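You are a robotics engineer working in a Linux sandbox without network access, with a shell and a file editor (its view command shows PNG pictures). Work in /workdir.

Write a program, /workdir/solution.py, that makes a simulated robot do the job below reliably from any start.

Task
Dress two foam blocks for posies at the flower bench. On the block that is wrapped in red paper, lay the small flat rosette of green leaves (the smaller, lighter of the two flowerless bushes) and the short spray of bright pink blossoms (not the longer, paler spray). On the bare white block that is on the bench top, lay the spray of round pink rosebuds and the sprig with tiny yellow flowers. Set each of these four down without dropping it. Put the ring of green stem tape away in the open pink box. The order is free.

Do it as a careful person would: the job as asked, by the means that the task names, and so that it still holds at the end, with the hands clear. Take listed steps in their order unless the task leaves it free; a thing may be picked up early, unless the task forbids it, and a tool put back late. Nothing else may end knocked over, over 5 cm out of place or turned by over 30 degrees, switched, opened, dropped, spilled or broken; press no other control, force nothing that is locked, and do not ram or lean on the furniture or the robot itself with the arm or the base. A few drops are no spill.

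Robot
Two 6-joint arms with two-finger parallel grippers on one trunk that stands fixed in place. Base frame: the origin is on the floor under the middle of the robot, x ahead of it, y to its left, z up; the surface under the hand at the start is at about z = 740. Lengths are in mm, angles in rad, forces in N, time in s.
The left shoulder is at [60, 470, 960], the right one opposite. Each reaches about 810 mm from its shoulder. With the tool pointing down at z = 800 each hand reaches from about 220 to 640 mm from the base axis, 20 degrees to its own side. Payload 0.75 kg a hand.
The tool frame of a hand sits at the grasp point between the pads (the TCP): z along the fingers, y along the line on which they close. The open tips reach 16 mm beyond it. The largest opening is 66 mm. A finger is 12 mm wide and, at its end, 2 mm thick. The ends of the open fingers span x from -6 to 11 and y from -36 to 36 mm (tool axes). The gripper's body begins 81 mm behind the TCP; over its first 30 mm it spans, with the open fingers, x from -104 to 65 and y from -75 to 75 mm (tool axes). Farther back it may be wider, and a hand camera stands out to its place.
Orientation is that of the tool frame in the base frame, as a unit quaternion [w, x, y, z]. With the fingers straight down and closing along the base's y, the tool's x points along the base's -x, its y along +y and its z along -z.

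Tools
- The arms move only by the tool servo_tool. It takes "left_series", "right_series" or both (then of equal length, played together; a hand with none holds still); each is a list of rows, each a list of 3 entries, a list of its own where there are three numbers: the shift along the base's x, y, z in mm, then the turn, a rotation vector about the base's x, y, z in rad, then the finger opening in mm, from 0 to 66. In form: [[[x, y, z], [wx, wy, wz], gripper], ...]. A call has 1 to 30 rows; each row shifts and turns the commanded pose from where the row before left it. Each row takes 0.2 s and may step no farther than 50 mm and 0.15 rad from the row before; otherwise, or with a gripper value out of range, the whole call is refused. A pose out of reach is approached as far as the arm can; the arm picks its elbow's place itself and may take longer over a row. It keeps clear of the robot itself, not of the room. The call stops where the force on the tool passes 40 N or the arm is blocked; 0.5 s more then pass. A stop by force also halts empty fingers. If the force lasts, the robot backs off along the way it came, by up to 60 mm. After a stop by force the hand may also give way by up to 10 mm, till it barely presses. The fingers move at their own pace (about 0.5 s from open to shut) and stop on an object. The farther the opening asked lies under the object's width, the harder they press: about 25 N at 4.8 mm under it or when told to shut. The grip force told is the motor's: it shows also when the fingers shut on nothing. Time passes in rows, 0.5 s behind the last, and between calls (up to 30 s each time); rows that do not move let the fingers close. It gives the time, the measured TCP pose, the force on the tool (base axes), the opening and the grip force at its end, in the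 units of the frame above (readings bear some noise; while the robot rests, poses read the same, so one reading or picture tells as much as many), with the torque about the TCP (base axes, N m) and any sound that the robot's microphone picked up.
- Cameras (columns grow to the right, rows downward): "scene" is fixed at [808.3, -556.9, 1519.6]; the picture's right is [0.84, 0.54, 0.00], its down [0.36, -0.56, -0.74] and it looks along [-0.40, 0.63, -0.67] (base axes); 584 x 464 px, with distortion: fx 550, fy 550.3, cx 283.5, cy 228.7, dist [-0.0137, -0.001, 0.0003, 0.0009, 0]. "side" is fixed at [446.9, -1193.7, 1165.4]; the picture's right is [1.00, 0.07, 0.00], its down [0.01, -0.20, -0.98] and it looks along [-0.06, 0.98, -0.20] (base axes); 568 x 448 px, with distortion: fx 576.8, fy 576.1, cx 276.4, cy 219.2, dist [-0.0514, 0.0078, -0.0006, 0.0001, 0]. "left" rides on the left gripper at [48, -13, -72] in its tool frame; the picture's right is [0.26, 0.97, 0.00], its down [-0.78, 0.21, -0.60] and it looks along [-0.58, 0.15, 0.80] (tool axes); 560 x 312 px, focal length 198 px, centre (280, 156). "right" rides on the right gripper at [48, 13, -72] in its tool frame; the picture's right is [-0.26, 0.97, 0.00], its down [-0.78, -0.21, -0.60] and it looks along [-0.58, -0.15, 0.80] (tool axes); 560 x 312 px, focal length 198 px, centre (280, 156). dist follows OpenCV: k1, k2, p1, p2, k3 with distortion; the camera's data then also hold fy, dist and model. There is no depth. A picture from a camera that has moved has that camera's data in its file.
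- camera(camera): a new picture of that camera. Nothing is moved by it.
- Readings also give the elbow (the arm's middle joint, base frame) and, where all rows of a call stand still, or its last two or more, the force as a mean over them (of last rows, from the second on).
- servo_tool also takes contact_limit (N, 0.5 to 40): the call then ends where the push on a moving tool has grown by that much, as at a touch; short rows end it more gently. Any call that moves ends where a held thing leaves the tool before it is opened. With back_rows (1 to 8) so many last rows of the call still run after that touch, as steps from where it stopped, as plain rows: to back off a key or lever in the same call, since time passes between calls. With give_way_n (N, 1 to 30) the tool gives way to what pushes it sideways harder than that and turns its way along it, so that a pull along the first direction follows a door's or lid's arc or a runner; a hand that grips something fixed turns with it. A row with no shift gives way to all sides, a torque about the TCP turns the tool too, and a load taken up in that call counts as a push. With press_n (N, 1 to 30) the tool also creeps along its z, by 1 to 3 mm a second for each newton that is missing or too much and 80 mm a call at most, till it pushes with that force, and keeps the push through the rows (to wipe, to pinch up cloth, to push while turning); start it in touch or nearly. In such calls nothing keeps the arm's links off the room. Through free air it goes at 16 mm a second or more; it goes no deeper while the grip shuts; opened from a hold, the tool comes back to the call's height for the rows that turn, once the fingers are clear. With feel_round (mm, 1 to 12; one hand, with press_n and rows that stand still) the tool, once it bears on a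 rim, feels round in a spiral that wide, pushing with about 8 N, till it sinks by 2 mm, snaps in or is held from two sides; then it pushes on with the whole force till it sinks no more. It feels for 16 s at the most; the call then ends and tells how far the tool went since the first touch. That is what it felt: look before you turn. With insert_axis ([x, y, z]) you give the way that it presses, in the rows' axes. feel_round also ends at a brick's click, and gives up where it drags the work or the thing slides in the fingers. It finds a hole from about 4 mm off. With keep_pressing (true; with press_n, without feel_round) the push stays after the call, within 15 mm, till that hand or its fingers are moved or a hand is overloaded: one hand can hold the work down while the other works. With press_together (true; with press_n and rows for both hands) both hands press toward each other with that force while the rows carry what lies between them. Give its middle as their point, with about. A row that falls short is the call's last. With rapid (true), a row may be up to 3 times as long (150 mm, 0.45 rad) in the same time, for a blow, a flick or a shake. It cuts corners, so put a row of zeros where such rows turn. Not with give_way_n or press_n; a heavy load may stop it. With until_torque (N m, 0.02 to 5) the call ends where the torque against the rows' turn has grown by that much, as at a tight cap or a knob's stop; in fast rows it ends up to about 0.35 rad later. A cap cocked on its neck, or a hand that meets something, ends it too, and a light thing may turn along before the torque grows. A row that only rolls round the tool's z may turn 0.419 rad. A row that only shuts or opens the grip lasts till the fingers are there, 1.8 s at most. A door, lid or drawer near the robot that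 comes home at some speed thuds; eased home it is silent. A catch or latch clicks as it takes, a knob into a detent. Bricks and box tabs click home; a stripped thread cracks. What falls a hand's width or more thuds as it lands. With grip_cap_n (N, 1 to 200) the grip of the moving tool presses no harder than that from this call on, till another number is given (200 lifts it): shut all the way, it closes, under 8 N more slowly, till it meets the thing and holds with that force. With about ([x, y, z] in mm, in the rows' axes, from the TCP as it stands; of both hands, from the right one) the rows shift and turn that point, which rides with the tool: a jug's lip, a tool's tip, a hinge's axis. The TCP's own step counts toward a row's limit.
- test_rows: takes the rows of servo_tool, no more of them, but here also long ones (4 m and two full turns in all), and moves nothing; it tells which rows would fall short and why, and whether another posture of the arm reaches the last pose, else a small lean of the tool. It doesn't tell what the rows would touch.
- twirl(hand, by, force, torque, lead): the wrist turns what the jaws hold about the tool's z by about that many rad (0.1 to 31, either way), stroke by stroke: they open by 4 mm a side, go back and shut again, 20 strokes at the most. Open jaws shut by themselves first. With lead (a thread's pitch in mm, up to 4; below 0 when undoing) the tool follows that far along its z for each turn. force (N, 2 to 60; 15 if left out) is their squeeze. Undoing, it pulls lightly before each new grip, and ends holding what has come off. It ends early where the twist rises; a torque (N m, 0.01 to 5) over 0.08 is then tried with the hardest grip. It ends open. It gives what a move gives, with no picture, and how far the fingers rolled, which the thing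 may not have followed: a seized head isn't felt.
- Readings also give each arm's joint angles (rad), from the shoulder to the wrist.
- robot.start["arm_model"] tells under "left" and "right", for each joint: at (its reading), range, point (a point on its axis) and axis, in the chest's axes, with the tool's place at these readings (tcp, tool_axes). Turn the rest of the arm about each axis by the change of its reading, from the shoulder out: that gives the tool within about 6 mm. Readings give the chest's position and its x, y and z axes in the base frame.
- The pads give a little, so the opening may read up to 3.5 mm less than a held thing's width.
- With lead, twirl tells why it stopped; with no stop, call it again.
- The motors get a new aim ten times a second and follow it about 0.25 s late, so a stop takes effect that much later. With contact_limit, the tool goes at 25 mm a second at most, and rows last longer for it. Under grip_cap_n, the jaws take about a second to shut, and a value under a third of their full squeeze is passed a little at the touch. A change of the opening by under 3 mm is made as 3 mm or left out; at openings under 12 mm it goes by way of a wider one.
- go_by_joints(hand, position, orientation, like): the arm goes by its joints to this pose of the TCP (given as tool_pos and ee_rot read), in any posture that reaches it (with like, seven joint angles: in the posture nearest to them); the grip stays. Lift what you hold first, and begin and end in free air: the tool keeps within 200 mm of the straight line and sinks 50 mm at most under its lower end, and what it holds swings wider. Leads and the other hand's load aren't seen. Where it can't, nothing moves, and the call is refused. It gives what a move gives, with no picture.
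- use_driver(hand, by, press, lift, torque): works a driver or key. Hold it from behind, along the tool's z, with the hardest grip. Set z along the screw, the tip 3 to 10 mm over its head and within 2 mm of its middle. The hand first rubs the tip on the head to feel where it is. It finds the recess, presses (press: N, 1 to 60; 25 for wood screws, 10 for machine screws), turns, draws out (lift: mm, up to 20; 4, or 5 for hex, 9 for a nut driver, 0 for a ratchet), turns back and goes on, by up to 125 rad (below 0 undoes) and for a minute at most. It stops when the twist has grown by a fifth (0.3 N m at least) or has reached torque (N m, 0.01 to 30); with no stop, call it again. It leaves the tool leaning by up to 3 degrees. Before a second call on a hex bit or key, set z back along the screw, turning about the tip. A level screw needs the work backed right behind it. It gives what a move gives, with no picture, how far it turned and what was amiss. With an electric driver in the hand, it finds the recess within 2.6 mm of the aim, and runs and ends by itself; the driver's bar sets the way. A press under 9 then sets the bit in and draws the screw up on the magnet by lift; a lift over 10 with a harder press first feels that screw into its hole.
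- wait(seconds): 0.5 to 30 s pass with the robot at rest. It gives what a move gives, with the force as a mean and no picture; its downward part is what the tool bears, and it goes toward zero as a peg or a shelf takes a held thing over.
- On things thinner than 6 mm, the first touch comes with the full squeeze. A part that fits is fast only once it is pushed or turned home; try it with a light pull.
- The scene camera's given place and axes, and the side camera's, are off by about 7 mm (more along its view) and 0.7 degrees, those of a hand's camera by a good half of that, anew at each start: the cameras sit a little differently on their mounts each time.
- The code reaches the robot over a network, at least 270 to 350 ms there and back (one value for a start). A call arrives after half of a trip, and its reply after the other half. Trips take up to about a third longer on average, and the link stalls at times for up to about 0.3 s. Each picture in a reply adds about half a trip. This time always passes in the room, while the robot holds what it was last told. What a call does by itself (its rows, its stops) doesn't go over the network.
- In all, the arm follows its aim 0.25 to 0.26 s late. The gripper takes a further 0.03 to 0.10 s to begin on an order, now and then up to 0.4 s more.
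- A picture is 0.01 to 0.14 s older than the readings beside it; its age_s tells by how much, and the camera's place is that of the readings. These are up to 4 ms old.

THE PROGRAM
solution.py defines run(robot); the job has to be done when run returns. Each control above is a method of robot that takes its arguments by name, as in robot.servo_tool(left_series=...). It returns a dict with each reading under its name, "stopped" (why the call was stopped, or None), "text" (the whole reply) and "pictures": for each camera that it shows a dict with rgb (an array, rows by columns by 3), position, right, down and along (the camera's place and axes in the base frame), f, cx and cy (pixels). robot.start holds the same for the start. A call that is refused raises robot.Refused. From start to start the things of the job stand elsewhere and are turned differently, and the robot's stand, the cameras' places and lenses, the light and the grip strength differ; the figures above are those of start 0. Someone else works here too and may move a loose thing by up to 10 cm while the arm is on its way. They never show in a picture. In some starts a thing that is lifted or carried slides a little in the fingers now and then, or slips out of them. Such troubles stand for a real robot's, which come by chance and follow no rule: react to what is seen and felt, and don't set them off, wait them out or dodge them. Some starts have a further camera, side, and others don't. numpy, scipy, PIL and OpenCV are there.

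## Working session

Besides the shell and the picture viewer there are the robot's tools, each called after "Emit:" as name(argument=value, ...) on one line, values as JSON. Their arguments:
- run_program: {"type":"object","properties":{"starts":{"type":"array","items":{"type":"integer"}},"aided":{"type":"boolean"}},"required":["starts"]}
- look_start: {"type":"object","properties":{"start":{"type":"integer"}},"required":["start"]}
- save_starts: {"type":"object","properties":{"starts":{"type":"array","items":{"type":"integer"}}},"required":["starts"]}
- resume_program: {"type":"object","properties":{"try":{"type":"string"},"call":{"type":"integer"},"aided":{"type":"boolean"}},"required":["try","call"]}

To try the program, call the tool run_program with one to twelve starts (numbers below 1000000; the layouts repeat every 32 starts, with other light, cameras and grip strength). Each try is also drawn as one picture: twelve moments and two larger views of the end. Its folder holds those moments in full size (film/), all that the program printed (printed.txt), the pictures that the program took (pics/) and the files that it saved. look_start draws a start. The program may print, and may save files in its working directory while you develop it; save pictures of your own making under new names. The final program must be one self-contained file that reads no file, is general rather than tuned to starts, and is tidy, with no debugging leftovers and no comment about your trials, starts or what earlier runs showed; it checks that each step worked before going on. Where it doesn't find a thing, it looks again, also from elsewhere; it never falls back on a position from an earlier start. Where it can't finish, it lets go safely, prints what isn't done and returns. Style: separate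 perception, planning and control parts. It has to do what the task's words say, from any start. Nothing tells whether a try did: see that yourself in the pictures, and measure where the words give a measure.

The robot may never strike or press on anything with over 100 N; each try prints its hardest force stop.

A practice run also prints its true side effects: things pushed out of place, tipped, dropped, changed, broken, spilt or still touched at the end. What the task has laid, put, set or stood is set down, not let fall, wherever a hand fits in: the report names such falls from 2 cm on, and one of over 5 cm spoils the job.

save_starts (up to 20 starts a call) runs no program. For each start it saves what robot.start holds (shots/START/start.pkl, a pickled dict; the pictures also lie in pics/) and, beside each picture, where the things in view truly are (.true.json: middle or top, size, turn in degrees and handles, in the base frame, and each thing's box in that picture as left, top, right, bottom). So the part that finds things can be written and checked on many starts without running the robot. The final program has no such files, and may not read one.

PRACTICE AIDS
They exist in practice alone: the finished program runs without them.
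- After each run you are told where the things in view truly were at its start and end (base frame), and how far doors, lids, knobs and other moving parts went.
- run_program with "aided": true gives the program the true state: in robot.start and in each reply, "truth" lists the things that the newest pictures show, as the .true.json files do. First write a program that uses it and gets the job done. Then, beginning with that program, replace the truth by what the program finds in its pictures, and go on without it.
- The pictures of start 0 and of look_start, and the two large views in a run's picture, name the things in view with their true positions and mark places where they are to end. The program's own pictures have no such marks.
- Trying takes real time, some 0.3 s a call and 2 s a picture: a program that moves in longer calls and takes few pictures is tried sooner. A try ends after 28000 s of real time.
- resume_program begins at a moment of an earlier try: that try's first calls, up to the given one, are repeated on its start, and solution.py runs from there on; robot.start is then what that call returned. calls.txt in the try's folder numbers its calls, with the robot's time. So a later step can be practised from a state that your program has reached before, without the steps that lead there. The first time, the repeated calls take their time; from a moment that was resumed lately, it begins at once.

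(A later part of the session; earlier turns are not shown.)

```bash
cd /workdir; cat parts/p0_head.py parts/p1_geometry.py parts/p2_camera.py
```

```text
"""Dresses two foam blocks with two plants each, and puts the ring of stem tape in the pink box.

Each arm looks over its side of the bench with its hand camera, calibrates itself against the
bench top, and finds the things by fitting coloured point models to its views. It looks at a thing
again on the way to it, watches its grip, checks on the block or the box before it sets the thing
down, and looks at the result. What has slipped, been moved or not stayed is found and done again.
"""

from collections import defaultdict, namedtuple
from copy import copy

import cv2
import numpy as np
from scipy.ndimage import maximum_filter1d, uniform_filter1d
from scipy.optimize import least_squares
from scipy.spatial.distance import cdist
from scipy.spatial.transform import Rotation

BENCH_Z = 740.0
BOX_FLOOR, BLOCK_TOP = BENCH_Z + 4, BENCH_Z + 43
UP = np.array([0.0, 0.0, 1.0])
TIP = 16.0          # the fingertips reach this far beyond the tool's origin
WIDE_OPEN = 66.0
FINGER_GREY = np.array([1.02, 1.0, 1.0])    # red, green and blue, as shares of the green
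STAND_FRONT, STAND_TOP = 190.0, 825.0       # the slab on which the arms are mounted
LOOK_HEIGHT = 885.0                         # the tool clears all things on the bench from here up
HEADROOM = 50.0                             # kept under a travelling hand, which sags a little
SLACK_WAY = 11.0                            # friction holds an arm still while its aim turns back
HOVER = 85.0                                # the last stretch to a grasp runs along the fingers

# The underside of the gripper's body and of its cameras, in the tool's frame.
BODY_POINTS = np.array([[x, y, z] for x, half, z in [(65, 35, -62), (30, 75, -80), (-30, 75, -80),
                                                     (-65, 25, -81), (-104, 25, -85)]
                        for y in np.linspace(-half, half, 5)])


def finger_outline(gap, side):
    """Corners of one finger, in the tool's frame."""
    rows = [(TIP, -6, 6, 0, 2.5), (-40, -24, 22, 3, 24), (-62, -30, 30, 4, 26)]
    return np.array([[x, side * (gap / 2 + y), z] for z, x0, x1, y0, y1 in rows
                     for x in (x0, x1) for y in (y0, y1)], float)


# ======================================================================================
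# Geometry and kinematics
# ======================================================================================

def unit(v):
    v = np.asarray(v, float)
    return v / np.linalg.norm(v, axis=-1, keepdims=True)


def rotation(vector):
    return cv2.Rodrigues(np.asarray(vector, float))[0]


def turn_between(r_from, r_to):
    return Rotation.from_matrix(r_to @ r_from.T).as_rotvec()


def yawed(angle):
    return rotation([0.0, 0.0, angle])


def heading(angle):
    return np.array([np.cos(angle), np.sin(angle), 0.0])


def wrapped(angle):
    return (angle + np.pi) % (2 * np.pi) - np.pi


def signed_angle(u, v, axis):
    return np.arctan2(axis @ np.cross(u, v), u @ v - (u @ axis) * (v @ axis))


def nearest_rotation(matrix):
    u, _, vt = np.linalg.svd(matrix)
    return u @ vt


class Pose:
    """A frame: the columns of `r` are its axes, `p` is its origin."""

    def __init__(self, p, r=None):
        self.p = np.array(p, float)
        self.r = np.eye(3) if r is None else np.array(r, float)

    def __matmul__(self, other):
        return Pose(self.place(other.p), self.r @ other.r)

    def inverse(self):
        return Pose(-self.r.T @ self.p, self.r.T)

    def place(self, points):
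        return np.asarray(points) @ self.r.T + self.p

    def local(self, points):
        return (np.asarray(points) - self.p) @ self.r

    def shifted(self, shift):
        return Pose(self.p + shift, self.r)

    def is_near(self, other, distance, angle):
        return (np.linalg.norm(self.p - other.p) < distance
                and np.trace(self.r.T @ other.r) > 1 + 2 * np.cos(angle))

    @property
    def yaw(self):
        return np.arctan2(self.r[1, 0] - self.r[0, 1], self.r[0, 0] + self.r[1, 1])


def tool_axes(yaw, lean=0.0, lean_toward=0.0):
    """Fingers down with the camera facing `yaw`, then leant so that they point outward."""
    down = np.diag([-1.0, 1.0, -1.0])
    return rotation(heading(lean_toward - np.pi / 2) * lean) @ yawed(yaw) @ down


class Kinematics:
    """One arm (base, shoulder, elbow and a spherical wrist), from the robot's own model."""

    JOINTS = [0, 1, 3, 4, 5, 6]

    def __init__(self, start, hand):
        model = start["arm_model"][hand]
        chest = np.array(start["chest position"])
        self.at = np.array(model["at"])[self.JOINTS]
        self.limits = np.array(model["range"])[self.JOINTS]
        self.points = np.array(model["point"])[self.JOINTS] + chest
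        self.axes = unit(np.array(model["axis"])[self.JOINTS])
        self.home = Pose(model["tcp"] + chest, nearest_rotation(np.array(model["tool_axes"]).T))
        self.shoulder, elbow, wrist = self.points[[1, 2, 4]]
        self.upper_arm = np.linalg.norm(elbow - self.shoulder)
        self.forearm = np.linalg.norm(wrist - elbow)
        self.wrist_in_tool = self.home.local(wrist)
        self.home_angles = self._arm_angles(wrist)

    def _arm_angles(self, wrist):
        d = wrist - self.shoulder
        a, b, c = self.upper_arm, self.forearm, np.linalg.norm(d)
        if not abs(a - b) < c < a + b:
            return None
        rise = np.arcsin(d[2] / c) + np.arccos((a * a + c * c - b * b) / (2 * a * c))
        bend = np.arccos((a * a + b * b - c * c) / (2 * a * b))
        return np.array([np.sign(self.axes[0, 2]) * np.arctan2(d[1], d[0]), -rise, -bend])

    def _turn(self, joint, angle):
        return rotation(self.axes[joint] * (angle - self.at[joint]))

    def forward(self, q):
        r, p = np.eye(3), np.zeros(3)
        for joint, point in enumerate(self.points):
            turn = self._turn(joint, q[joint])
            r, p = r @ turn, r @ (point - turn @ point) + p
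        return Pose(p, r) @ self.home

    def inverse(self, pose):
        """Joint angles with the elbow up and the wrist bent down; None if too far away."""
        angles = self._arm_angles(pose.place(self.wrist_in_tool))
        if angles is None:
            return None
        q = np.r_[self.at[:3] + angles - self.home_angles, 0.0, 0.0, 0.0]
        arm = self._turn(0, q[0]) @ self._turn(1, q[1]) @ self._turn(2, q[2])
        wrist = arm.T @ pose.r @ self.home.r.T
        roll, pitch, spin = self.axes[3:]
        q[4] = np.arccos(np.clip(roll @ wrist @ spin, -1, 1))
        q[3] = self.at[3] + signed_angle(self._turn(4, q[4]) @ spin, wrist @ spin, roll)
        rest = (self._turn(3, q[3]) @ self._turn(4, q[4])).T @ wrist
        q[5] = self.at[5] + signed_angle(pitch, rest @ pitch, spin)
        return wrapped(q)

    def slack(self, q):
        """How far (rad) a posture is from the limits, a straight elbow and a straight wrist."""
        if q is None:
            return -1.0
        to_limits = min((q - self.limits[:, 0]).min(), (self.limits[:, 1] - q).min())
        return min(to_limits, (q[2] - 0.3) / 2, q[4] - 0.15, 1.7 - abs(q[3]))

    def raised(self, q, lift):
        """The tool's pose when the shoulder alone lifts it, which is always within reach."""
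        reach = np.linalg.norm((self.forward(q).p - self.shoulder)[:2])
        return self.forward(q - np.eye(6)[1] * lift / reach)

    def bearing(self, point):
        return np.arctan2(point[1] - self.shoulder[1], point[0] - self.shoulder[0])


# ======================================================================================
# Perception: hand-camera views and their calibration against the bench top
# ======================================================================================

class View:
    """A hand-camera picture; `pose` is the camera's frame (right, down, along)."""

    gains = np.ones(3)      # of red, green and blue, against the camera's colour cast

    def __init__(self, picture, joints, gap):
        self.rgb = np.ascontiguousarray(picture["rgb"])
        self.focal = picture["f"]
        self.centre = np.array([picture["cx"], picture["cy"]]) - 0.5
        self.joints, self.gap = joints, gap
        self.pose = self.tool = self.clear = None
        self.maps = {}

    def project(self, points, pose=None):
        local = (pose or self.pose).local(points)
        return self.centre + self.focal * local[..., :2] / np.maximum(local[..., 2:], 1e-3)

    def rays(self, pixels, pose=None):
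        flat = (pixels - self.centre) / self.focal
        return np.concatenate([flat, np.ones_like(flat[..., :1])], -1) @ (pose or self.pose).r.T

    def on_level(self, pixels, z, pose=None):
        eye, rays = (pose or self.pose).p, self.rays(pixels, pose)
        return eye + rays * (z - eye[2]) / np.minimum(rays[..., 2:], -1e-3)

    def mask_fingers(self):
        """Marks the pixels that the hand's own fingers leave clear."""
        left, right = (self.outline_of(self.tool.place(finger_outline(self.gap, side)))
                       for side in (-1, 1))
        self.clear, self.maps = ~(left | right), {}

    def outline_of(self, corners):
        """The pixels that show a convex body, with a margin."""
        inside = np.zeros(self.rgb.shape[:2], np.uint8)
        if self.pose.local(corners)[:, 2].max() > 0:
            hull = cv2.convexHull(np.clip(self.project(corners), -3000, 3000).astype(np.int32))
            cv2.fillConvexPoly(inside, hull, 1)
        return cv2.dilate(inside, np.ones((7, 7), np.uint8)) > 0

    def covered_by(self, points, radius):
        """The pixels that show what lies within `radius` mm of these points."""
        covered = np.zeros(self.clear.shape, np.uint8)
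        for pixel, depth in zip(self.project(points), self.pose.local(points)[:, 2]):
            if depth > 15:
                size = int(radius * self.focal / depth)
                cv2.circle(covered, np.int32(pixel).tolist(), size, 1, -1)
        return covered > 0

    def without(self, hidden):
        """The same view, with some more pixels taken as hidden."""
        view = copy(self)
        view.clear, view.maps = self.clear & ~hidden, {}
        return view


def white_balance(views):
    """The gains with which the hand's own fingers get their true grey."""
    kernel = np.ones((25, 25), np.uint8)
    pixels = np.vstack([view.rgb[cv2.erode(np.uint8(~view.clear), kernel) > 0] for view in views])
    lit = pixels[pixels.sum(1) >= np.median(pixels.sum(1))] + 1.0
    return FINGER_GREY * np.median(lit[:, [1]] / lit, 0)


class Calibration:
    """The joints' zero errors and the camera's mounting error of one arm.

    They are found from marks on the bench top, which must fall on the same spot in all views.
    """

    SPREAD = np.r_[1e-4, 0.015, 0.015, [0.05] * 3, [2.5] * 3, [0.006] * 3, 1.0]
    PATCH, GRAIN = 280.0, 1.0

    def __init__(self, kinematics, start, hand):
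        self.kinematics = kinematics
        picture = start["pictures"][hand]
        axes = np.array([picture["right"], picture["down"], picture["along"]]).T
        self.mount = kinematics.home.inverse() @ Pose(picture["position"], nearest_rotation(axes))
        self.errors = np.zeros(len(self.SPREAD))
        self.views, self.marks, self.pairs = [], [], []
        self.gains, self.doubt = View.gains, np.inf

    @property
    def joint_errors(self):
        return self.errors[:6]

    def tool(self, joints, errors=None):
        """The true tool frame, in a frame in which the bench top lies at BENCH_Z."""
        errors = self.errors if errors is None else errors
        return self.kinematics.forward(joints + errors[:6]).shifted(UP * errors[12])

    def joints_for(self, tool):
        q = self.kinematics.inverse(tool.shifted(-UP * self.errors[12]))
        return None if q is None else q - self.joint_errors

    def camera_in_tool(self, errors=None):
        errors = self.errors if errors is None else errors
        return Pose(self.mount.p + errors[6:9], rotation(errors[9:12]) @ self.mount.r)

    def locate(self, view):
        view.tool, view.gains = self.tool(view.joints), self.gains
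        view.pose = view.tool @ self.camera_in_tool()
        view.mask_fingers()

    def _find_marks(self, view):
        """Features of the picture as seen from straight above: (pixels, descriptors)."""
        ticks = np.arange(-self.PATCH, self.PATCH, self.GRAIN)
        corner = view.pose.p[:2] + 80 * view.pose.r[:2, 2] - self.PATCH
        x, y = np.meshgrid(ticks + self.PATCH + corner[0], ticks + self.PATCH + corner[1])
        ground = np.stack([x, y, np.full_like(x, BENCH_Z)], -1)
        pixels = view.project(ground).astype(np.float32)
        grey = cv2.cvtColor(view.rgb, cv2.COLOR_RGB2GRAY)
        grey = (255 * (grey / 255.0) ** 0.7).astype(np.uint8)
        flat = cv2.remap(grey, pixels, None, cv2.INTER_CUBIC)
        usable = cv2.remap(view.clear.astype(np.uint8), pixels, None, cv2.INTER_NEAREST)
        usable[np.linalg.norm(ground - view.pose.p, axis=-1) > 420] = 0
        sift = cv2.SIFT_create(2500, contrastThreshold=0.012)
        found = sift.detect(flat, cv2.erode(usable, np.ones((11, 11), np.uint8)))
        found = list({mark.pt: mark for mark in found}.values())
        if len(found) < 20:
            return np.zeros((0, 2)), np.zeros((0, 128), np.float32)
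        for mark in found:
            mark.angle = 0
        found, descriptors = sift.compute(flat, found)
        spots = np.array([mark.pt for mark in found]) * self.GRAIN + corner
        return view.project(np.c_[spots, np.full(len(spots), BENCH_Z)]), descriptors

    def _match(self, i, j, reach):
        """Marks common to two views that lie within `reach` mm and agree with a plane."""
        (pixels_i, looks_i), (pixels_j, looks_j) = self.marks[i], self.marks[j]
        if min(len(pixels_i), len(pixels_j)) < 20:
            return None
        spots_i = self.views[i].on_level(pixels_i, BENCH_Z)[:, :2]
        spots_j = self.views[j].on_level(pixels_j, BENCH_Z)[:, :2]
        unlike = (looks_i ** 2).sum(1)[:, None] + (looks_j ** 2).sum(1) - 2 * looks_i @ looks_j.T
        unlike[cdist(spots_i, spots_j) > reach] = 600.0 ** 2
        best = unlike.argmin(1)
        first, second = np.partition(unlike, 1, axis=1)[:, :2].T
        mutual = unlike.argmin(0)[best] == np.arange(len(best))
        good = np.flatnonzero((first < 0.6 * second) & (first < 260.0 ** 2) & mutual)
        if len(good) < 12:
            return None
        _, planar = cv2.findHomography(spots_i[good], spots_j[best[good]], cv2.RANSAC, 1.5)
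        if planar is None or planar.sum() < 12:
            return None
        good = good[planar[:, 0] > 0]
        good = good[np.linspace(0, len(good) - 1, min(len(good), 40)).astype(int)]
        return i, j, pixels_i[good], pixels_j[best[good]]

    def _misfit(self, errors):
        mount = self.camera_in_tool(errors)
        poses = [self.tool(view.joints, errors) @ mount for view in self.views]
        parts = [errors / self.SPREAD * 0.7]
        for i, j, pixels_i, pixels_j in self.pairs:
            spots = self.views[i].on_level(pixels_i, BENCH_Z, poses[i])
            parts.append((self.views[j].project(spots, poses[j]) - pixels_j).ravel())
        return np.concatenate(parts)

    def _solve(self):
        count = len(self.SPREAD)

        def loss_of(scale):
            def misfit(errors):
                values = self._misfit(errors)
                pixels = values[count:]
                values[count:] = np.sign(pixels) * scale * np.sqrt(np.log1p((pixels / scale) ** 2))
                return values
            return misfit

        for scale in (8.0, 0.8) if self.doubt > 1 else (0.8,):
            self.errors = least_squares(loss_of(scale), self.errors, x_scale=self.SPREAD,
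                                        max_nfev=30).x
        self.doubt = np.median(np.abs(self._misfit(self.errors)[count:]))

    def start_from(self, views):
        """Calibrates anew from a set of overlapping views; tells whether they agree."""
        self.views, self.doubt = list(views), np.inf
        for reach in (90.0, 8.0):
            for view in self.views:
                self.locate(view)
            self.marks = [self._find_marks(view) for view in self.views]
            pairs = [self._match(i, j, reach) for i in range(len(views)) for j in range(i)]
            self.pairs = [pair for pair in pairs if pair]
            if len(self.pairs) < 4:
                return False
            self._solve()
        self.gains = white_balance(views)
        for view in self.views:
            self.locate(view)
        return self.doubt < 0.6
```

```bash
cd /workdir; cat parts/p3_colours.py; cat parts/p6_arm.py
```

```text
# ======================================================================================
# Perception: colours, and fitting a known shape to what the views show
# ======================================================================================

COLOURS = {     # ranges of hue (degrees), saturation and brightness
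    "leaf": ((58, 102), (0.47, 2), (0.14, 2)),
    "foliage": ((60, 108), (0.36, 2), (0.14, 2)),
    "sage": ((78, 128), (0.15, 0.46), (0.33, 0.8)),
    "tape": ((86, 122), (0.16, 0.46), (0.2, 0.8)),
    "card": ((22, 70), (0.08, 0.4), (0.3, 2)),
    "lime": ((55, 78), (0.58, 2), (0.48, 2)),
    "yellow": ((39, 56), (0.72, 2), (0.36, 2)),
    "pink": ((-42, -9), (0.22, 0.6), (0.46, 2)),
    "rose": ((-26, -8), (0.5, 2), (0.4, 2)),
    "blush": ((-8, 22), (0.17, 0.42), (0.48, 2)),
    "red": ((-17, 16), (0.24, 2), (0.16, 2)),
    "cream": ((22, 62), (0.12, 0.4), (0.42, 2)),
    "white": ((-999, 999), (-1, 0.16), (0.51, 2)),
    "pale": ((-999, 999), (-1, 0.21), (0.22, 2)),
}
SOFTNESS = (8.0, 0.12, 0.1)
CHANCE = 0.25       # the agreement that speaks neither for nor against a pose
DOUBT = 0.5         # counts against what is seen in few views, as so many more views of chance


def colour_match(view, colour):
    """From 0 to 1 for each pixel: whether it has this colour."""
    if "hsv" not in view.maps:
        rgb = np.float32(view.rgb * view.gains / 255)
        hsv = cv2.cvtColor(cv2.GaussianBlur(rgb, (0, 0), 0.6), cv2.COLOR_RGB2HSV)
        hsv[..., 0] = (hsv[..., 0] + 90) % 360 - 90
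        view.maps["hsv"] = hsv
    match = 1.0
    for values, (low, high), soft in zip(cv2.split(view.maps["hsv"]), COLOURS[colour], SOFTNESS):
        match = match * np.clip(np.minimum(values - low, high - values) / soft + 0.5, 0, 1)
    return match


def colour_map(view, colour, blur):
    """Evidence of a colour ("-red": of any other) per pixel; zero where nothing is seen."""
    if (colour, blur) not in view.maps:
        match = colour_match(view, colour.lstrip("-"))
        evidence = -match if colour.startswith("-") else match - CHANCE
        view.maps[colour, blur] = cv2.GaussianBlur(evidence * view.clear, (0, 0), blur)
    return view.maps[colour, blur]


def sample(image, pixels):
    return cv2.remap(image, pixels.astype(np.float32), None, cv2.INTER_LINEAR)


def agreement(shape, view, places, turns, blur):
    """How well the shape matches a view at each of many poses."""
    turns = (view.pose.r.T @ turns).astype(np.float32)
    places = view.pose.local(places).astype(np.float32)
    total = 0.0
    for colour, points, weight in shape.marks:
        local = points @ turns.transpose(0, 2, 1) + places[:, None]
        pixels = local[..., :2] * (view.focal / np.maximum(local[..., 2:], 1.0)) + view.centre
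        total = total + weight * sample(colour_map(view, colour, blur), pixels).sum(1)
    return total


def apparent_size(shape, view, places, turns):
    """How large a plant looks at each of many poses; without it, fits shrink into dense foliage."""
    middles = places + turns @ shape.middle
    sights = np.einsum("ki,kij->kj", unit(middles - view.pose.p), turns)
    breadth = np.linalg.norm(sights @ shape.faces, axis=1)
    heights = np.maximum(view.pose.p[2] - np.r_[BENCH_Z + 45, middles[:, 2]], 40)
    return np.sqrt(breadth) * heights[0] / heights[1:]


def seen_share(shape, views, pose):
    """The share of the shape that lies in the clear part of a view, summed over the views."""
    return sum(weight * sample(np.float32(view.clear), view.project(pose.place(points))[None]).sum()
               for colour, points, weight in shape.marks if not colour.startswith("-")
               for view in views)


def likeness(shape, views, pose):
    """From 0 to 1: how much of the visible part of the shape has the right colours."""
    total = sum(agreement(shape, view, pose.p[None], pose.r[None], 0.7)[0] for view in views)
    return total / max(seen_share(shape, views, pose), 0.15) + CHANCE


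def sweep(shape, views, area, level, attitudes, turn_step=15, count=6, cell=5.0):
    """The most likely poses of a shape that lies at `level` within area = (corner, corner)."""
    rim = int(shape.radius / cell) + 2
    xs, ys = (np.arange(low - rim * cell, high + rim * cell, cell) for low, high in zip(*area))
    ground = np.stack(np.meshgrid(xs, ys, [0.0], indexing="ij"), -1)[:, :, 0]
    layers = {}

    def layer(colour, storey):
        if (colour, storey) not in layers:
            evidence, seen = 0.0, DOUBT
            for view in views:
                pixels = view.project(ground + UP * (level + 7 * storey))
                evidence = evidence + sample(colour_map(view, colour, 1.6), pixels)
                seen = seen + sample(np.float32(view.clear), pixels)
            layers[colour, storey] = evidence / seen
        return layers[colour, storey]

    width, depth = len(xs) - 2 * rim, len(ys) - 2 * rim
    found = []
    for attitude in attitudes:
        lift = shape.points[:, 2].min() - (shape.points @ attitude[2]).min()
        for yaw in np.radians(np.arange(0, 360 / shape.symmetry, turn_step)):
            turn = yawed(yaw) @ attitude
            score = np.zeros((width, depth), np.float32)
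            for colour, points, weight in shape.marks:
                cells = np.rint((points @ turn.T + UP * lift) / [cell, cell, 7]).astype(int)
                part = np.zeros_like(score)
                for i, j, storey in (cells + [rim, rim, 0]).tolist():
                    part += layer(colour, storey)[i:i + width, j:j + depth]
                score += weight * part
            i, j = np.unravel_index(score.argmax(), score.shape)
            found.append((score[i, j], Pose([xs[rim + i], ys[rim + j], level + lift], turn)))
    best = []
    for _, pose in sorted(found, key=lambda entry: -entry[0]):
        if len(best) < count and all(shape.distance(pose, other) > 15 for other in best):
            best.append(pose)
    return best


def refine(shape, views, pose, spread, stiffness=0.004):
    """The best pose near a given one, and its score.

    `spread` tells how far it may be off: x, y, z in mm, then turns about its middle in degrees.
    """
    pivot = pose.place(shape.middle)
    scale = np.r_[spread[:3], np.radians(spread[3:])]
    random = np.random.default_rng(0)
    mean, root = np.zeros(6), np.eye(6)

    def poses_at(steps):
        turns = Rotation.from_rotvec(steps[:, 3:] * scale[3:]).as_matrix()
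        return pivot + steps[:, :3] * scale[:3] + turns @ (pose.p - pivot), turns @ pose.r

    def scores_at(steps, blur):
        poses = poses_at(steps)
        total = sum(agreement(shape, view, *poses, blur)
                    * (1 if shape.spread is FLAT else apparent_size(shape, view, *poses))
                    for view in views)
        return total - stiffness * (steps ** 2).sum(1)

    for blur in [1.6] * 5 + [0.7] * 9:
        steps = mean + random.standard_normal((160, 6)) @ root.T
        elite = steps[np.argsort(-scores_at(steps, blur))[:24]] - mean
        root = np.linalg.cholesky(0.7 * elite.T @ elite / len(elite) + 0.3 * root @ root.T)
        mean = mean + elite.mean(0)
    places, turns = poses_at(mean[None])
    return Pose(places[0], turns[0]), scores_at(mean[None], 0.7)[0]


Sighting = namedtuple("Sighting", "pose merit likeness seen")
FLAT, LYING, TUMBLED = (4, 4, 0.5, 0.1, 0.1, 7), (4, 4, 2, 5, 5, 7), (6, 6, 8, 14, 14, 10)
SLID = (6, 6, 0.1, 0.1, 0.1, 2)


def sighting(shape, views, pose, spread):
    pose, score = refine(shape, views, pose, spread)
    seen = seen_share(shape, views, pose)
    return Sighting(pose, score / (seen + DOUBT), likeness(shape, views, pose), seen)


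def best_of(fits):
    return max(fits, key=lambda fit: fit.merit)


def around(point, reach):
    return point[:2] - reach, point[:2] + reach


def all_sides(count=100):
    """Evenly spread attitudes in which a thing might lie after a tumble."""
    heights = 1 - (2 * np.arange(count) + 1) / count
    return [rotation(heading(2.4 * k) * np.arccos(z)) for k, z in enumerate(heights)]


def find(shape, views, area, guess=None):
    """The best fit of a thing that lies as guessed, or else in its usual way within the area."""
    raised = shape.spread is LYING and guess is not None and guess.p[2] > BENCH_Z + 15
    best = best_of(sighting(shape, views, pose, shape.spread)
                   for level in ((BENCH_Z, BLOCK_TOP) if raised else (BENCH_Z,))
                   for pose in sweep(shape, views, area, level, [np.eye(3)], count=4))
    if guess is not None:
        expected = sighting(shape, views, guess, shape.spread)
        if expected.merit > best.merit - 0.03:
            best = expected
    if shape.spread is LYING:
        leaning = sighting(shape, views, sighting(shape, views, best.pose, TUMBLED).pose, LYING)
        if leaning.merit > best.merit + 0.02:
            best = leaning
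    return best


def find_tumbled(shape, views, area):
    """Fits of a thing that may lie on any side, and on other things."""
    fits = [sighting(shape, views, pose, TUMBLED) for lift in (0, 22, 44)
            for pose in sweep(shape, views, area, BENCH_Z + lift, all_sides(), 20, count=12)]
    for count, spread in ((8, TUMBLED), (4, LYING)):
        fits.sort(key=lambda fit: -fit.merit)
        fits = [sighting(shape, views, fit.pose, spread) for fit in fits[:count]]
    return fits


def has_moved(shape, views, pose, usual=0.83):
    """Whether the views show that a thing is no longer at a pose where it had that likeness."""
    if seen_share(shape, views, pose) < 0.15:
        return False
    before, fit = likeness(shape, views, pose), sighting(shape, views, pose, SLID)
    if shape.distance(pose, fit.pose) < 9:
        return fit.likeness < 0.6 * usual
    return before < 0.72 * usual or fit.likeness > before + 0.12


# ======================================================================================
# Control: moving one arm
# ======================================================================================

class Trouble(Exception):
    """A step that did not work out."""


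class Arm:
    """Moves one arm to true poses, making up for its zero errors, sag and friction."""

    def __init__(self, robot, hand):
        self.robot, self.hand = robot, hand
        self.kinematics = Kinematics(robot.start, hand)
        self.calibration = Calibration(self.kinematics, robot.start, hand)
        self.reply = robot.start
        self.aim = self.kinematics.home
        self.opening = WIDE_OPEN

    def reading(self, name):
        return np.array(self.reply[f"{self.hand}_{name}"], float)

    @property
    def joints(self):
        return self.reading("joint angles")[Kinematics.JOINTS]

    @property
    def gap(self):
        return float(self.reading("finger_gap"))

    @property
    def tool(self):
        return self.calibration.tool(self.joints)

    @property
    def holding(self):
        return self.opening == 0 and self.gap > 1.0

    def slack(self, tool):
        return self.kinematics.slack(self.calibration.joints_for(tool))

    @property
    def pressing(self):
        return self.reading("wrist_force")[2] > 14

    def _send(self, rows, **options):
        try:
            self.reply = self.robot.servo_tool(**{f"{self.hand}_series": rows}, **options)
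        except self.robot.Refused as refusal:
            self.aim = self.kinematics.forward(self.joints)
            raise Trouble(f"a move was refused ({refusal})") from refusal

    def _still(self, count):
        return [[[0, 0, 0], [0, 0, 0], self.opening]] * count

    def follow(self, path, rest=1, **options):
        """Sends the aim along poses (as the motors read them); False if it didn't get through."""
        rows = []
        for pose in path:
            shift, turn = pose.p - self.aim.p, turn_between(self.aim.r, pose.r)
            count = int(max(np.linalg.norm(shift) / 49, np.linalg.norm(turn) / 0.145)) + 1
            rows += [[(shift / count).tolist(), (turn / count).tolist(), self.opening]] * count
            self.aim = pose
        rows += self._still(rest)
        for first in range(0, len(rows), 30):
            self._send(rows[first:first + 30], **options)
            cut_short = self.reply["stopped"] or "out of reach" in self.reply["text"]
            if cut_short:
                if self.holding:        # if the load has gone, the fingers need time to shut
                    self._send(self._still(5))
                break
        measured = self.kinematics.forward(self.joints)
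        if cut_short or not measured.is_near(self.aim, 50, 0.2):
            self.aim = measured
            return False
        return True

    def shift(self, shift, turn=(0.0, 0.0, 0.0), step=25.0, **options):
        shift, turn = np.asarray(shift, float), np.asarray(turn, float)
        count = int(max(np.linalg.norm(shift) / step, np.linalg.norm(turn) / 0.1)) + 1
        parts = np.arange(1, count + 1) / count
        return self.follow([Pose(self.aim.p + shift * part, rotation(turn * part) @ self.aim.r)
                            for part in parts], **options)

    def toward(self, target, **options):
        """Moves straight by what is missing between the true pose and the target."""
        tool = self.tool
        return self.shift(target.p - tool.p, turn_between(tool.r, target.r), **options)

    def approach(self, stages, within=2.0, corrections=2):
        """Passes poses and closes in on the last, unless something is in the way.

        Tells how far off the tool stays.
        """
        for target in stages + stages[-1:] * corrections:
            if not self.toward(target, step=9) or self.pressing:
                break
            if self.tool.is_near(stages[-1], within, 0.05):
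                break
        return np.linalg.norm(stages[-1].p - self.tool.p)

    def _route(self, target, heights, load, step):
        """Aims that lead up, then by the joints over all things, then down to the target."""
        kinematics, here = self.kinematics, self.joints
        parts = np.linspace(0, 1, 201)[:, None]
        joints = here + (self.calibration.joints_for(target) - here) * parts
        outline = np.vstack([BODY_POINTS, finger_points(self.opening)[:36], load])
        clear = heights.clearance(np.array([self.calibration.tool(q).place(outline)
                                            for q in joints]))
        lifts = uniform_filter1d(maximum_filter1d(np.maximum(HEADROOM - clear, 0), 71), 31)
        aimed = kinematics.inverse(self.aim)
        if aimed is not None:
            joints += wrapped(aimed - here) * (1 - parts)
        legs = [[(joints[0], lift) for lift in np.arange(0, lifts[0], 4.0)],
                list(zip(joints, lifts)),
                [(joints[-1], lift) for lift in np.arange(0, lifts[-1], 4.0)[::-1]]]
        for raised in (lambda q, lift: kinematics.forward(q).shifted(UP * lift), kinematics.raised):
            path = []
            for leg in filter(None, legs):
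                poses = [raised(*point) for point in leg]
                path.append(poses[0])
                for pose in poses:
                    if pose is poses[-1] or not pose.is_near(path[-1], step, step / 310):
                        path.append(pose)
            if min(kinematics.slack(kinematics.inverse(pose)) for pose in path[1:]) > 0.03:
                break
        return path[1:]

    def swing(self, target, heights, load):
        """Travels to a pose with the hand and its load (points in the tool's frame) kept clear."""
        if self.slack(target) < 0:
            return False
        for step in (35.0, 22.0, 14.0, 35.0, 22.0, 14.0):
            if self.follow(self._route(target, heights, load, step)):
                return True
            if len(load) and not self.holding:
                break
        return False

    def grip(self, opening, **options):
        self.opening = opening
        return self.follow([], rest=2, **options)

    def squeeze(self, force):
        self.grip(0, grip_cap_n=force)
        self.follow([], rest=3)

    def release(self, opening):
        """Opens the fingers little by little, so that what they squeeze springs back gently.

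        The arm stops pushing first, or it would sink as the fingers open. Fingers that catch
        between the parts of a plant are eased out till they can open.
        """
        self.shift(UP * SLACK_WAY, rest=0)
        self.opening = opening
        gaps = np.arange(max(self.gap + 4, 13), min(self.gap + 26, opening), 4).tolist()
        self._send([[[0, 0, 0], [0, 0, 0], gap] for gap in gaps] + self._still(2))
        for _ in range(6):
            if self.gap > opening - 3.0:
                break
            self.opening = max(self.gap - 4, 13)
            self.shift(-8 * self.tool.r[:, 2], step=4)
            self.grip(opening)

    def look(self):
        picture = self.robot.camera(camera=self.hand)["pictures"][self.hand]
        view = View(picture, self.joints, self.gap)
        self.calibration.locate(view)
        return view
```

```bash
cd /workdir; cat parts/p5_plan.py
```

```text
# ======================================================================================
# Planning: free space, viewpoints, grasps and the layout on a block
# ======================================================================================

class Heights:
    """How high the robot's stand and the given things reach over each spot of the bench."""

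    CELL, CORNER = 3.0, np.array([-100.0, -800.0])

    def __init__(self, poses, without=()):
        self.map = np.full((400, 560), BENCH_Z, np.float32)
        self.map[:self._cells([STAND_FRONT, 0.0])[0]] = STAND_TOP
        for shape, pose in poses.items():
            if shape in without:
                continue
            layer = np.zeros_like(self.map)
            if shape.size:
                x, y, z = shape.size
                corners = self._cells(pose.place(rectangle(x / 2 + 4, y / 2 + 4, z, 1)))
                cv2.fillConvexPoly(layer, corners[:, ::-1].copy(), float(pose.p[2] + z))
                if shape is BOX:
                    corners = self._cells(pose.place(rectangle(x / 2 - 4, y / 2 - 4, z, 1)))
                    cv2.fillConvexPoly(layer, corners[:, ::-1].copy(), BOX_FLOOR)
            else:
                points = pose.place(shape.points)
                np.maximum.at(layer, tuple(self._cells(points).T), points[:, 2] + 2)
                layer = cv2.dilate(layer, cv2.getStructuringElement(cv2.MORPH_ELLIPSE, (5, 5)))
            self.map = np.maximum(self.map, layer)

    def _cells(self, points):
        cells = np.rint((np.asarray(points)[..., :2] - self.CORNER) / self.CELL)
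        return np.clip(cells, 0, np.array(self.map.shape) - 1).astype(np.int32)

    def at(self, points):
        cells = self._cells(points)
        return self.map[cells[..., 0], cells[..., 1]]

    def clearance(self, points):
        return (points[..., 2] - self.at(points)).min(-1)


def finger_size(back):
    """Half a finger's width, and its thickness, so far behind its tip."""
    return 5.5 + 0.27 * back, np.minimum(2 + 0.4 * back, 24)


def finger_points(opening):
    return np.array([[a * finger_size(back)[0], b * (opening / 2 + c * finger_size(back)[1]),
                      TIP - back] for back in (0, 8, 16, 26, 38, 52, 66)
                     for a in (-1, 0, 1) for b in (-1, 1) for c in (0, 1)])


def tool_orientations():
    """Downward orientations of the tool, and how far (degrees) each leans."""
    leans = [(x, y) for x in range(-42, 43, 6) for y in range(-42, 43, 6) if np.hypot(x, y) < 44]
    axes = [tool_axes(yaw, np.radians(np.hypot(x, y)), np.arctan2(y, x))
            for x, y in leans for yaw in np.radians(np.arange(0, 360, 8))]
    axes = np.array(axes)
    return axes, np.degrees(np.arccos(np.clip(-axes[:, 2, 2], -1, 1)))


ORIENTATIONS, LEANS = tool_orientations()
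Grasp = namedtuple("Grasp", "cost hold tool")


def strain(arm, *tools):
    """The cost of working near the arm's limits; infinite where it can't get there."""
    slack = min(arm.slack(tool) for tool in tools)
    return np.inf if slack < 0.04 else 2 * max(0.0, 1 - slack / 0.25) ** 2


def backed(tool, distance):
    return tool.shifted(-distance * tool.r[:, 2])


def viewpoint(arm, point, yaw, distance, taken):
    """A pose of the tool, about `yaw` and not yet taken, from which the camera shows a point."""
    camera, bearing = arm.calibration.camera_in_tool(), arm.kinematics.bearing(point)
    for off in np.radians([0, -25, 25, -50, 50, -90, 90, -130, 130, 180]):
        for lean in np.radians(np.arange(0, 60, 5)):
            axes = tool_axes(yaw + off, lean, bearing)
            ray = axes @ camera.r @ unit([0, -0.36, 1])
            tool = Pose(point - ray * distance - axes @ camera.p, axes)
            tool.p[2] = max(tool.p[2], LOOK_HEIGHT)
            if arm.slack(tool) > 0.2 and tool.p[0] > STAND_FRONT + 40:
                if not any(tool.is_near(other, 80, 0.6) for other in taken):
                    return tool
                break
    return None


def improvised_holds(shape, pose):
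    """Holds on the upper clumps of a plant, for when it lies so that the usual ones are bad."""
    points, holds = pose.place(shape.points), []
    for point in points[np.argsort(-points[:, 2])]:
        clump = points[np.linalg.norm(points - point, axis=1) < 15]
        spot = pose.local(clump.mean(0))
        if len(clump) < 5 or any(np.linalg.norm(spot - hold.spot) < 16 for hold in holds):
            continue
        spreads, axes = np.linalg.eigh(np.cov(clump[:, :2].T))
        lever = np.linalg.norm((pose.r @ (spot - shape.middle))[:2])
        holds.append(Hold(spot, np.r_[axes[:, 0], 0] @ pose.r, 15 + 40 * spreads[0] / spreads[1],
                          44, 13, 2 + lever / 40 + 6 / len(clump)))
    return holds[:14]


def rate_hold(hold, points, pose, heights):
    """Costs and tool poses of all the ways in which the hand can take one hold."""
    across = pose.r @ hold.across
    off = np.degrees(np.arccos(np.clip(np.abs(ORIENTATIONS[:, :, 1] @ across), 0, 1)))
    chosen = off <= hold.leeway
    axes, off, leans = ORIENTATIONS[chosen], off[chosen], LEANS[chosen]
    places = pose.place(hold.spot) + axes[:, :, 2] * (hold.depth - TIP)
    fingers = places[:, None] + finger_points(hold.opening) @ axes.transpose(0, 2, 1)
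    short = np.maximum(3 - heights.clearance(fingers), 0)
    places = places - axes[:, :, 2] * (short / -axes[:, 2, 2])[:, None]
    body = heights.clearance(places[:, None] + BODY_POINTS @ axes.transpose(0, 2, 1))
    x, y, z = np.moveaxis((points - places[:, None]) @ axes, -1, 0)
    half_width, thickness = finger_size(TIP - z)
    beside = np.minimum(TIP - z, half_width - np.abs(x))
    outward = np.abs(y) - hold.opening / 2
    struck = np.clip(np.minimum(beside, np.minimum(outward, thickness - outward)) + 4, 0, 6).sum(1)
    snagged = ((beside > 0) & (outward < 0) & (TIP - z > hold.depth + 18)).sum(1)
    slant = np.degrees(np.arcsin(axes[:, 2, 1]))
    costs = (hold.drawback + hold.flipped * (axes[:, :, 1] @ across < 0) + (off / hold.leeway) ** 2
             + (slant / 12) ** 2 + (leans / 30) ** 2 + struck / 8 + snagged / 6 + (short / 6) ** 2)
    costs[(body < 12) | (short > hold.depth + 2)] = np.inf
    return costs, places, axes


def plan_grasps(arm, shape, pose, heights, holds, count=24):
    """Clearly different ways to take a thing, the best first."""
    options = []
    for hold in holds:
        costs, places, axes = rate_hold(hold, pose.place(shape.points), pose, heights)
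        for k in np.argsort(costs)[:600]:
            tool = Pose(places[k], axes[k])
            cost = costs[k] + strain(arm, tool)
            if cost < np.inf:
                options.append(Grasp(cost, hold, tool))
    best = []
    for grasp in sorted(options, key=lambda option: option.cost):
        if len(best) == count:
            break
        if (all(other.hold is not grasp.hold or not other.tool.is_near(grasp.tool, np.inf, 0.245)
                for other in best)
                and strain(arm, backed(grasp.tool, HOVER), grasp.tool.shifted(UP * 90)) < np.inf):
            best.append(grasp)
    return best


Placing = namedtuple("Placing", "cost tool")


def grid(steps, pitch):
    ticks = np.arange(-steps, steps + 1) * pitch
    return np.stack(np.meshgrid(ticks, ticks, [0.0], indexing="ij"), -1).reshape(-1, 3)


def placing_cost(arm, tool, hover):
    """The strain of setting a thing down at a pose, coming from `hover` above it."""
    if strain(arm, tool) == np.inf:
        return np.inf
    return strain(arm, tool, backed(tool, 50), tool.shifted(UP * hover))


class BoxLayout:
    """The ring goes into the box with its held side raised, so that the fingers clear the wall."""

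    TILT, OFFSET, HOVER, SINK = np.radians(14), 7.0, 122.0, 0.0

    def __init__(self, poses):
        self.frame = Pose([*poses[BOX].p[:2], BOX_FLOOR], yawed(poses[BOX].yaw))
        self.heights = Heights(poses, without=[RING])

    def best(self, arm, held, opening, limit=np.inf):
        """The best pose of the tool to set down the ring that it has at `held` in its frame."""
        best = Placing(limit, None)
        grip = held.inverse().p
        turn = rotation([0, -self.TILT, 0]) @ yawed(-np.arctan2(grip[1], grip[0]))
        points = RING.points @ turn.T
        ring = Pose([-self.OFFSET, 0, 0] - np.r_[points[:, :2].mean(0), points[:, 2].min()], turn)
        hand = np.vstack([finger_points(opening), BODY_POINTS])
        for angle in np.radians(np.arange(0, 360, 45)):
            tool = self.frame @ Pose(np.zeros(3), yawed(angle)) @ ring @ held.inverse()
            short = max(0.0, -self.heights.clearance(tool.place(hand)))
            tool = tool.shifted(UP * short)
            cost = (short / 6) ** 2 + placing_cost(arm, tool, self.HOVER)
            if cost < best.cost:
                best = Placing(cost, tool)
        return best


class BlockLayout:
    """The poses in which a plant can be laid on a block, with their costs."""

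    TURNS, MARGIN, HOVER, SINK = np.radians(np.arange(0, 360, 12)), 17.0, 70.0, 1.0

    def __init__(self, shape, attitude, base, poses):
        self.shape, self.base, self.heights = shape, base, Heights(poses, without=[shape])
        self.spots = grid(9, 5.0)
        self.turns = [yawed(turn) @ attitude for turn in self.TURNS]
        self.lift = shape.points[:, 2].min() - (shape.points @ attitude[2]).min()
        self.frame = Pose([*poses[base].p[:2], BENCH_Z + base.size[2]], yawed(poses[base].yaw))
        others = Heights(poses, without=[shape, base])
        self.costs = np.array([self._risk(shape, turn) for turn in self.turns])
        for costs, turn in zip(self.costs, self.turns):
            points = self.frame.place(self._points(shape, turn) + self.spots[:, None])
            costs += self._pile_cost(points, others)

    @staticmethod
    def _pile_cost(points, others):
        """Grows with how deep, and how widely, a plant would lie in other things."""
        gaps = points[..., 2] - others.at(points)
        return (np.maximum(-gaps.min(-1), 0) / 11) ** 2 + 5 * np.clip(1 - gaps / 25, 0, 1).mean(-1)

    @staticmethod
    def _points(shape, turn):
        points = shape.points @ turn.T
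        return points + UP * (shape.points[:, 2].min() - points[:, 2].min())

    def _risk(self, shape, turn):
        """Grows as a plant comes near the block's edge, or near tipping over it."""
        half = np.array(self.base.size[:2]) / 2
        points = self._points(shape, turn)
        middle, feet = points.mean(0), points[points[:, 2] < 24]
        ways = np.array([heading(angle) for angle in self.TURNS[::2]])
        levers = (feet - middle) @ ways.T - 1.2 * feet[:, 2:]
        borne = (np.abs(feet[:, :2] + self.spots[:, None, :2]) < half - self.MARGIN).all(-1)
        steadiness = np.where(borne[..., None], levers, -60).max(1).min(1)
        inset = (half - np.abs(self.spots[:, :2] + middle[:2])).min(1)
        off_centre = np.linalg.norm(self.spots, axis=1)
        return np.exp(-steadiness / 9) + np.exp((28 - inset) / 8) + (off_centre / 42) ** 4

    def _efforts(self, arm, shape, poses):
        """How hard it is to bring a plant from where it lies onto the block, for each turn."""
        pose = poses[shape]
        grasps = plan_grasps(arm, shape, pose, Heights(poses, without=[shape]), shape.holds[:1])
        moves = [Pose(self.frame.p, self.frame.r @ yawed(turn)) @ pose.inverse()
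                 for turn in self.TURNS]
        return [min([4.0] + [grasp.cost + placing_cost(arm, move @ grasp.tool, self.HOVER)
                             for grasp in grasps]) for move in moves]

    def leave_room(self, arm, follower, poses):
        """Adds to each pose the least cost that it leaves for the plant that comes next."""
        hold = follower.holds[0]
        hand = Pose(hold.spot + UP * (TIP - hold.depth),
                    tool_axes(np.arctan2(hold.across[0], -hold.across[1])))
        outline = np.vstack([follower.points, hand.place(finger_points(hold.opening))])
        origin = np.array([500.0, 0.0, BLOCK_TOP])
        first = Heights({self.shape: Pose(origin + UP * self.lift, self.turns[0])})
        shifts = grid(44, Heights.CELL)[:, None] + origin
        piles = np.array([self._pile_cost(outline @ yawed(turn).T + shifts, first)
                          for turn in self.TURNS])
        risks = [self._risk(follower, yawed(turn)) + effort
                 for turn, effort in zip(self.TURNS, self._efforts(arm, follower, poses))]
        costs = np.full((len(self.TURNS), len(self.spots)), np.inf)
        for k, turn in enumerate(self.TURNS):
            apart = (self.spots - self.spots[:, None]) @ yawed(turn) / Heights.CELL
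            cells = (np.rint(apart[..., :2]).astype(int) + 44) @ [89, 1]
            for other, risk in enumerate(risks):
                costs[k] = np.minimum(costs[k], (piles[other - k][cells] + risk).min(1))
        self.costs += costs

    def best(self, arm, held, opening, limit=np.inf):
        """The best pose of the tool to set down a thing that it has at `held` in its frame."""
        best = Placing(limit, None)
        hand = np.vstack([finger_points(opening), BODY_POINTS + [0, 0, 6]])
        for index in np.argsort(self.costs, None)[:2500]:
            k, spot = np.unravel_index(index, self.costs.shape)
            if self.costs[k, spot] >= best.cost:
                break
            pose = self.frame @ Pose(self.spots[spot] + UP * self.lift, self.turns[k])
            tool = pose @ held.inverse()
            rise = max(0.0, -self.heights.clearance(pose.place(self.shape.points)))
            more = max(0.0, -self.heights.clearance(tool.place(hand)) - rise)
            tool = tool.shifted(UP * (rise + more))
            cost = self.costs[k, spot] + (more / 6) ** 2
            if cost < best.cost:
                cost += placing_cost(arm, tool, self.HOVER)
            if cost < best.cost:
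                best = Placing(cost, tool)
        return best


def is_borne(shape, pose, heights):
    """Whether a pose is neither in the air nor in the bench."""
    points = pose.place(shape.points)
    sunk, afloat = points[:, 2].min() < BENCH_Z - 20, heights.clearance(points) > 45
    return bool(shape.size) or not (sunk or afloat)


def lies_on(shape, pose, base, base_pose):
    """Whether a thing lies well on a block, or in the box."""
    half = np.array(base.size[:2]) / 2
    centres = base_pose.local(pose.place([shape.middle, UP * shape.middle[2]]))
    inset = (half - np.abs(centres[:, :2])).min()
    if base is BOX:
        return inset > 25 and centres[0, 2] < 45
    lowest = base_pose.local(pose.place(shape.points))[:, 2].min() - base.size[2]
    return inset > 12 and -30 < lowest < 30


def resting_attitude(pose):
    """A thing is laid in its usual way, unless it lies on another side."""
    return np.eye(3) if pose.r[2, 2] > 0.7 else pose.r


def choose_grasp(arm, grasps, pose, layout):
    """The grasp that is best for both taking the thing and setting it down."""
    best, least = None, np.inf
    for grasp in grasps:
        held = grasp.tool.inverse() @ pose
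        placing = layout.best(arm, held, grasp.hold.opening, least - grasp.cost)
        if placing.tool is not None:
            best, least = grasp, grasp.cost + placing.cost
    return best
```

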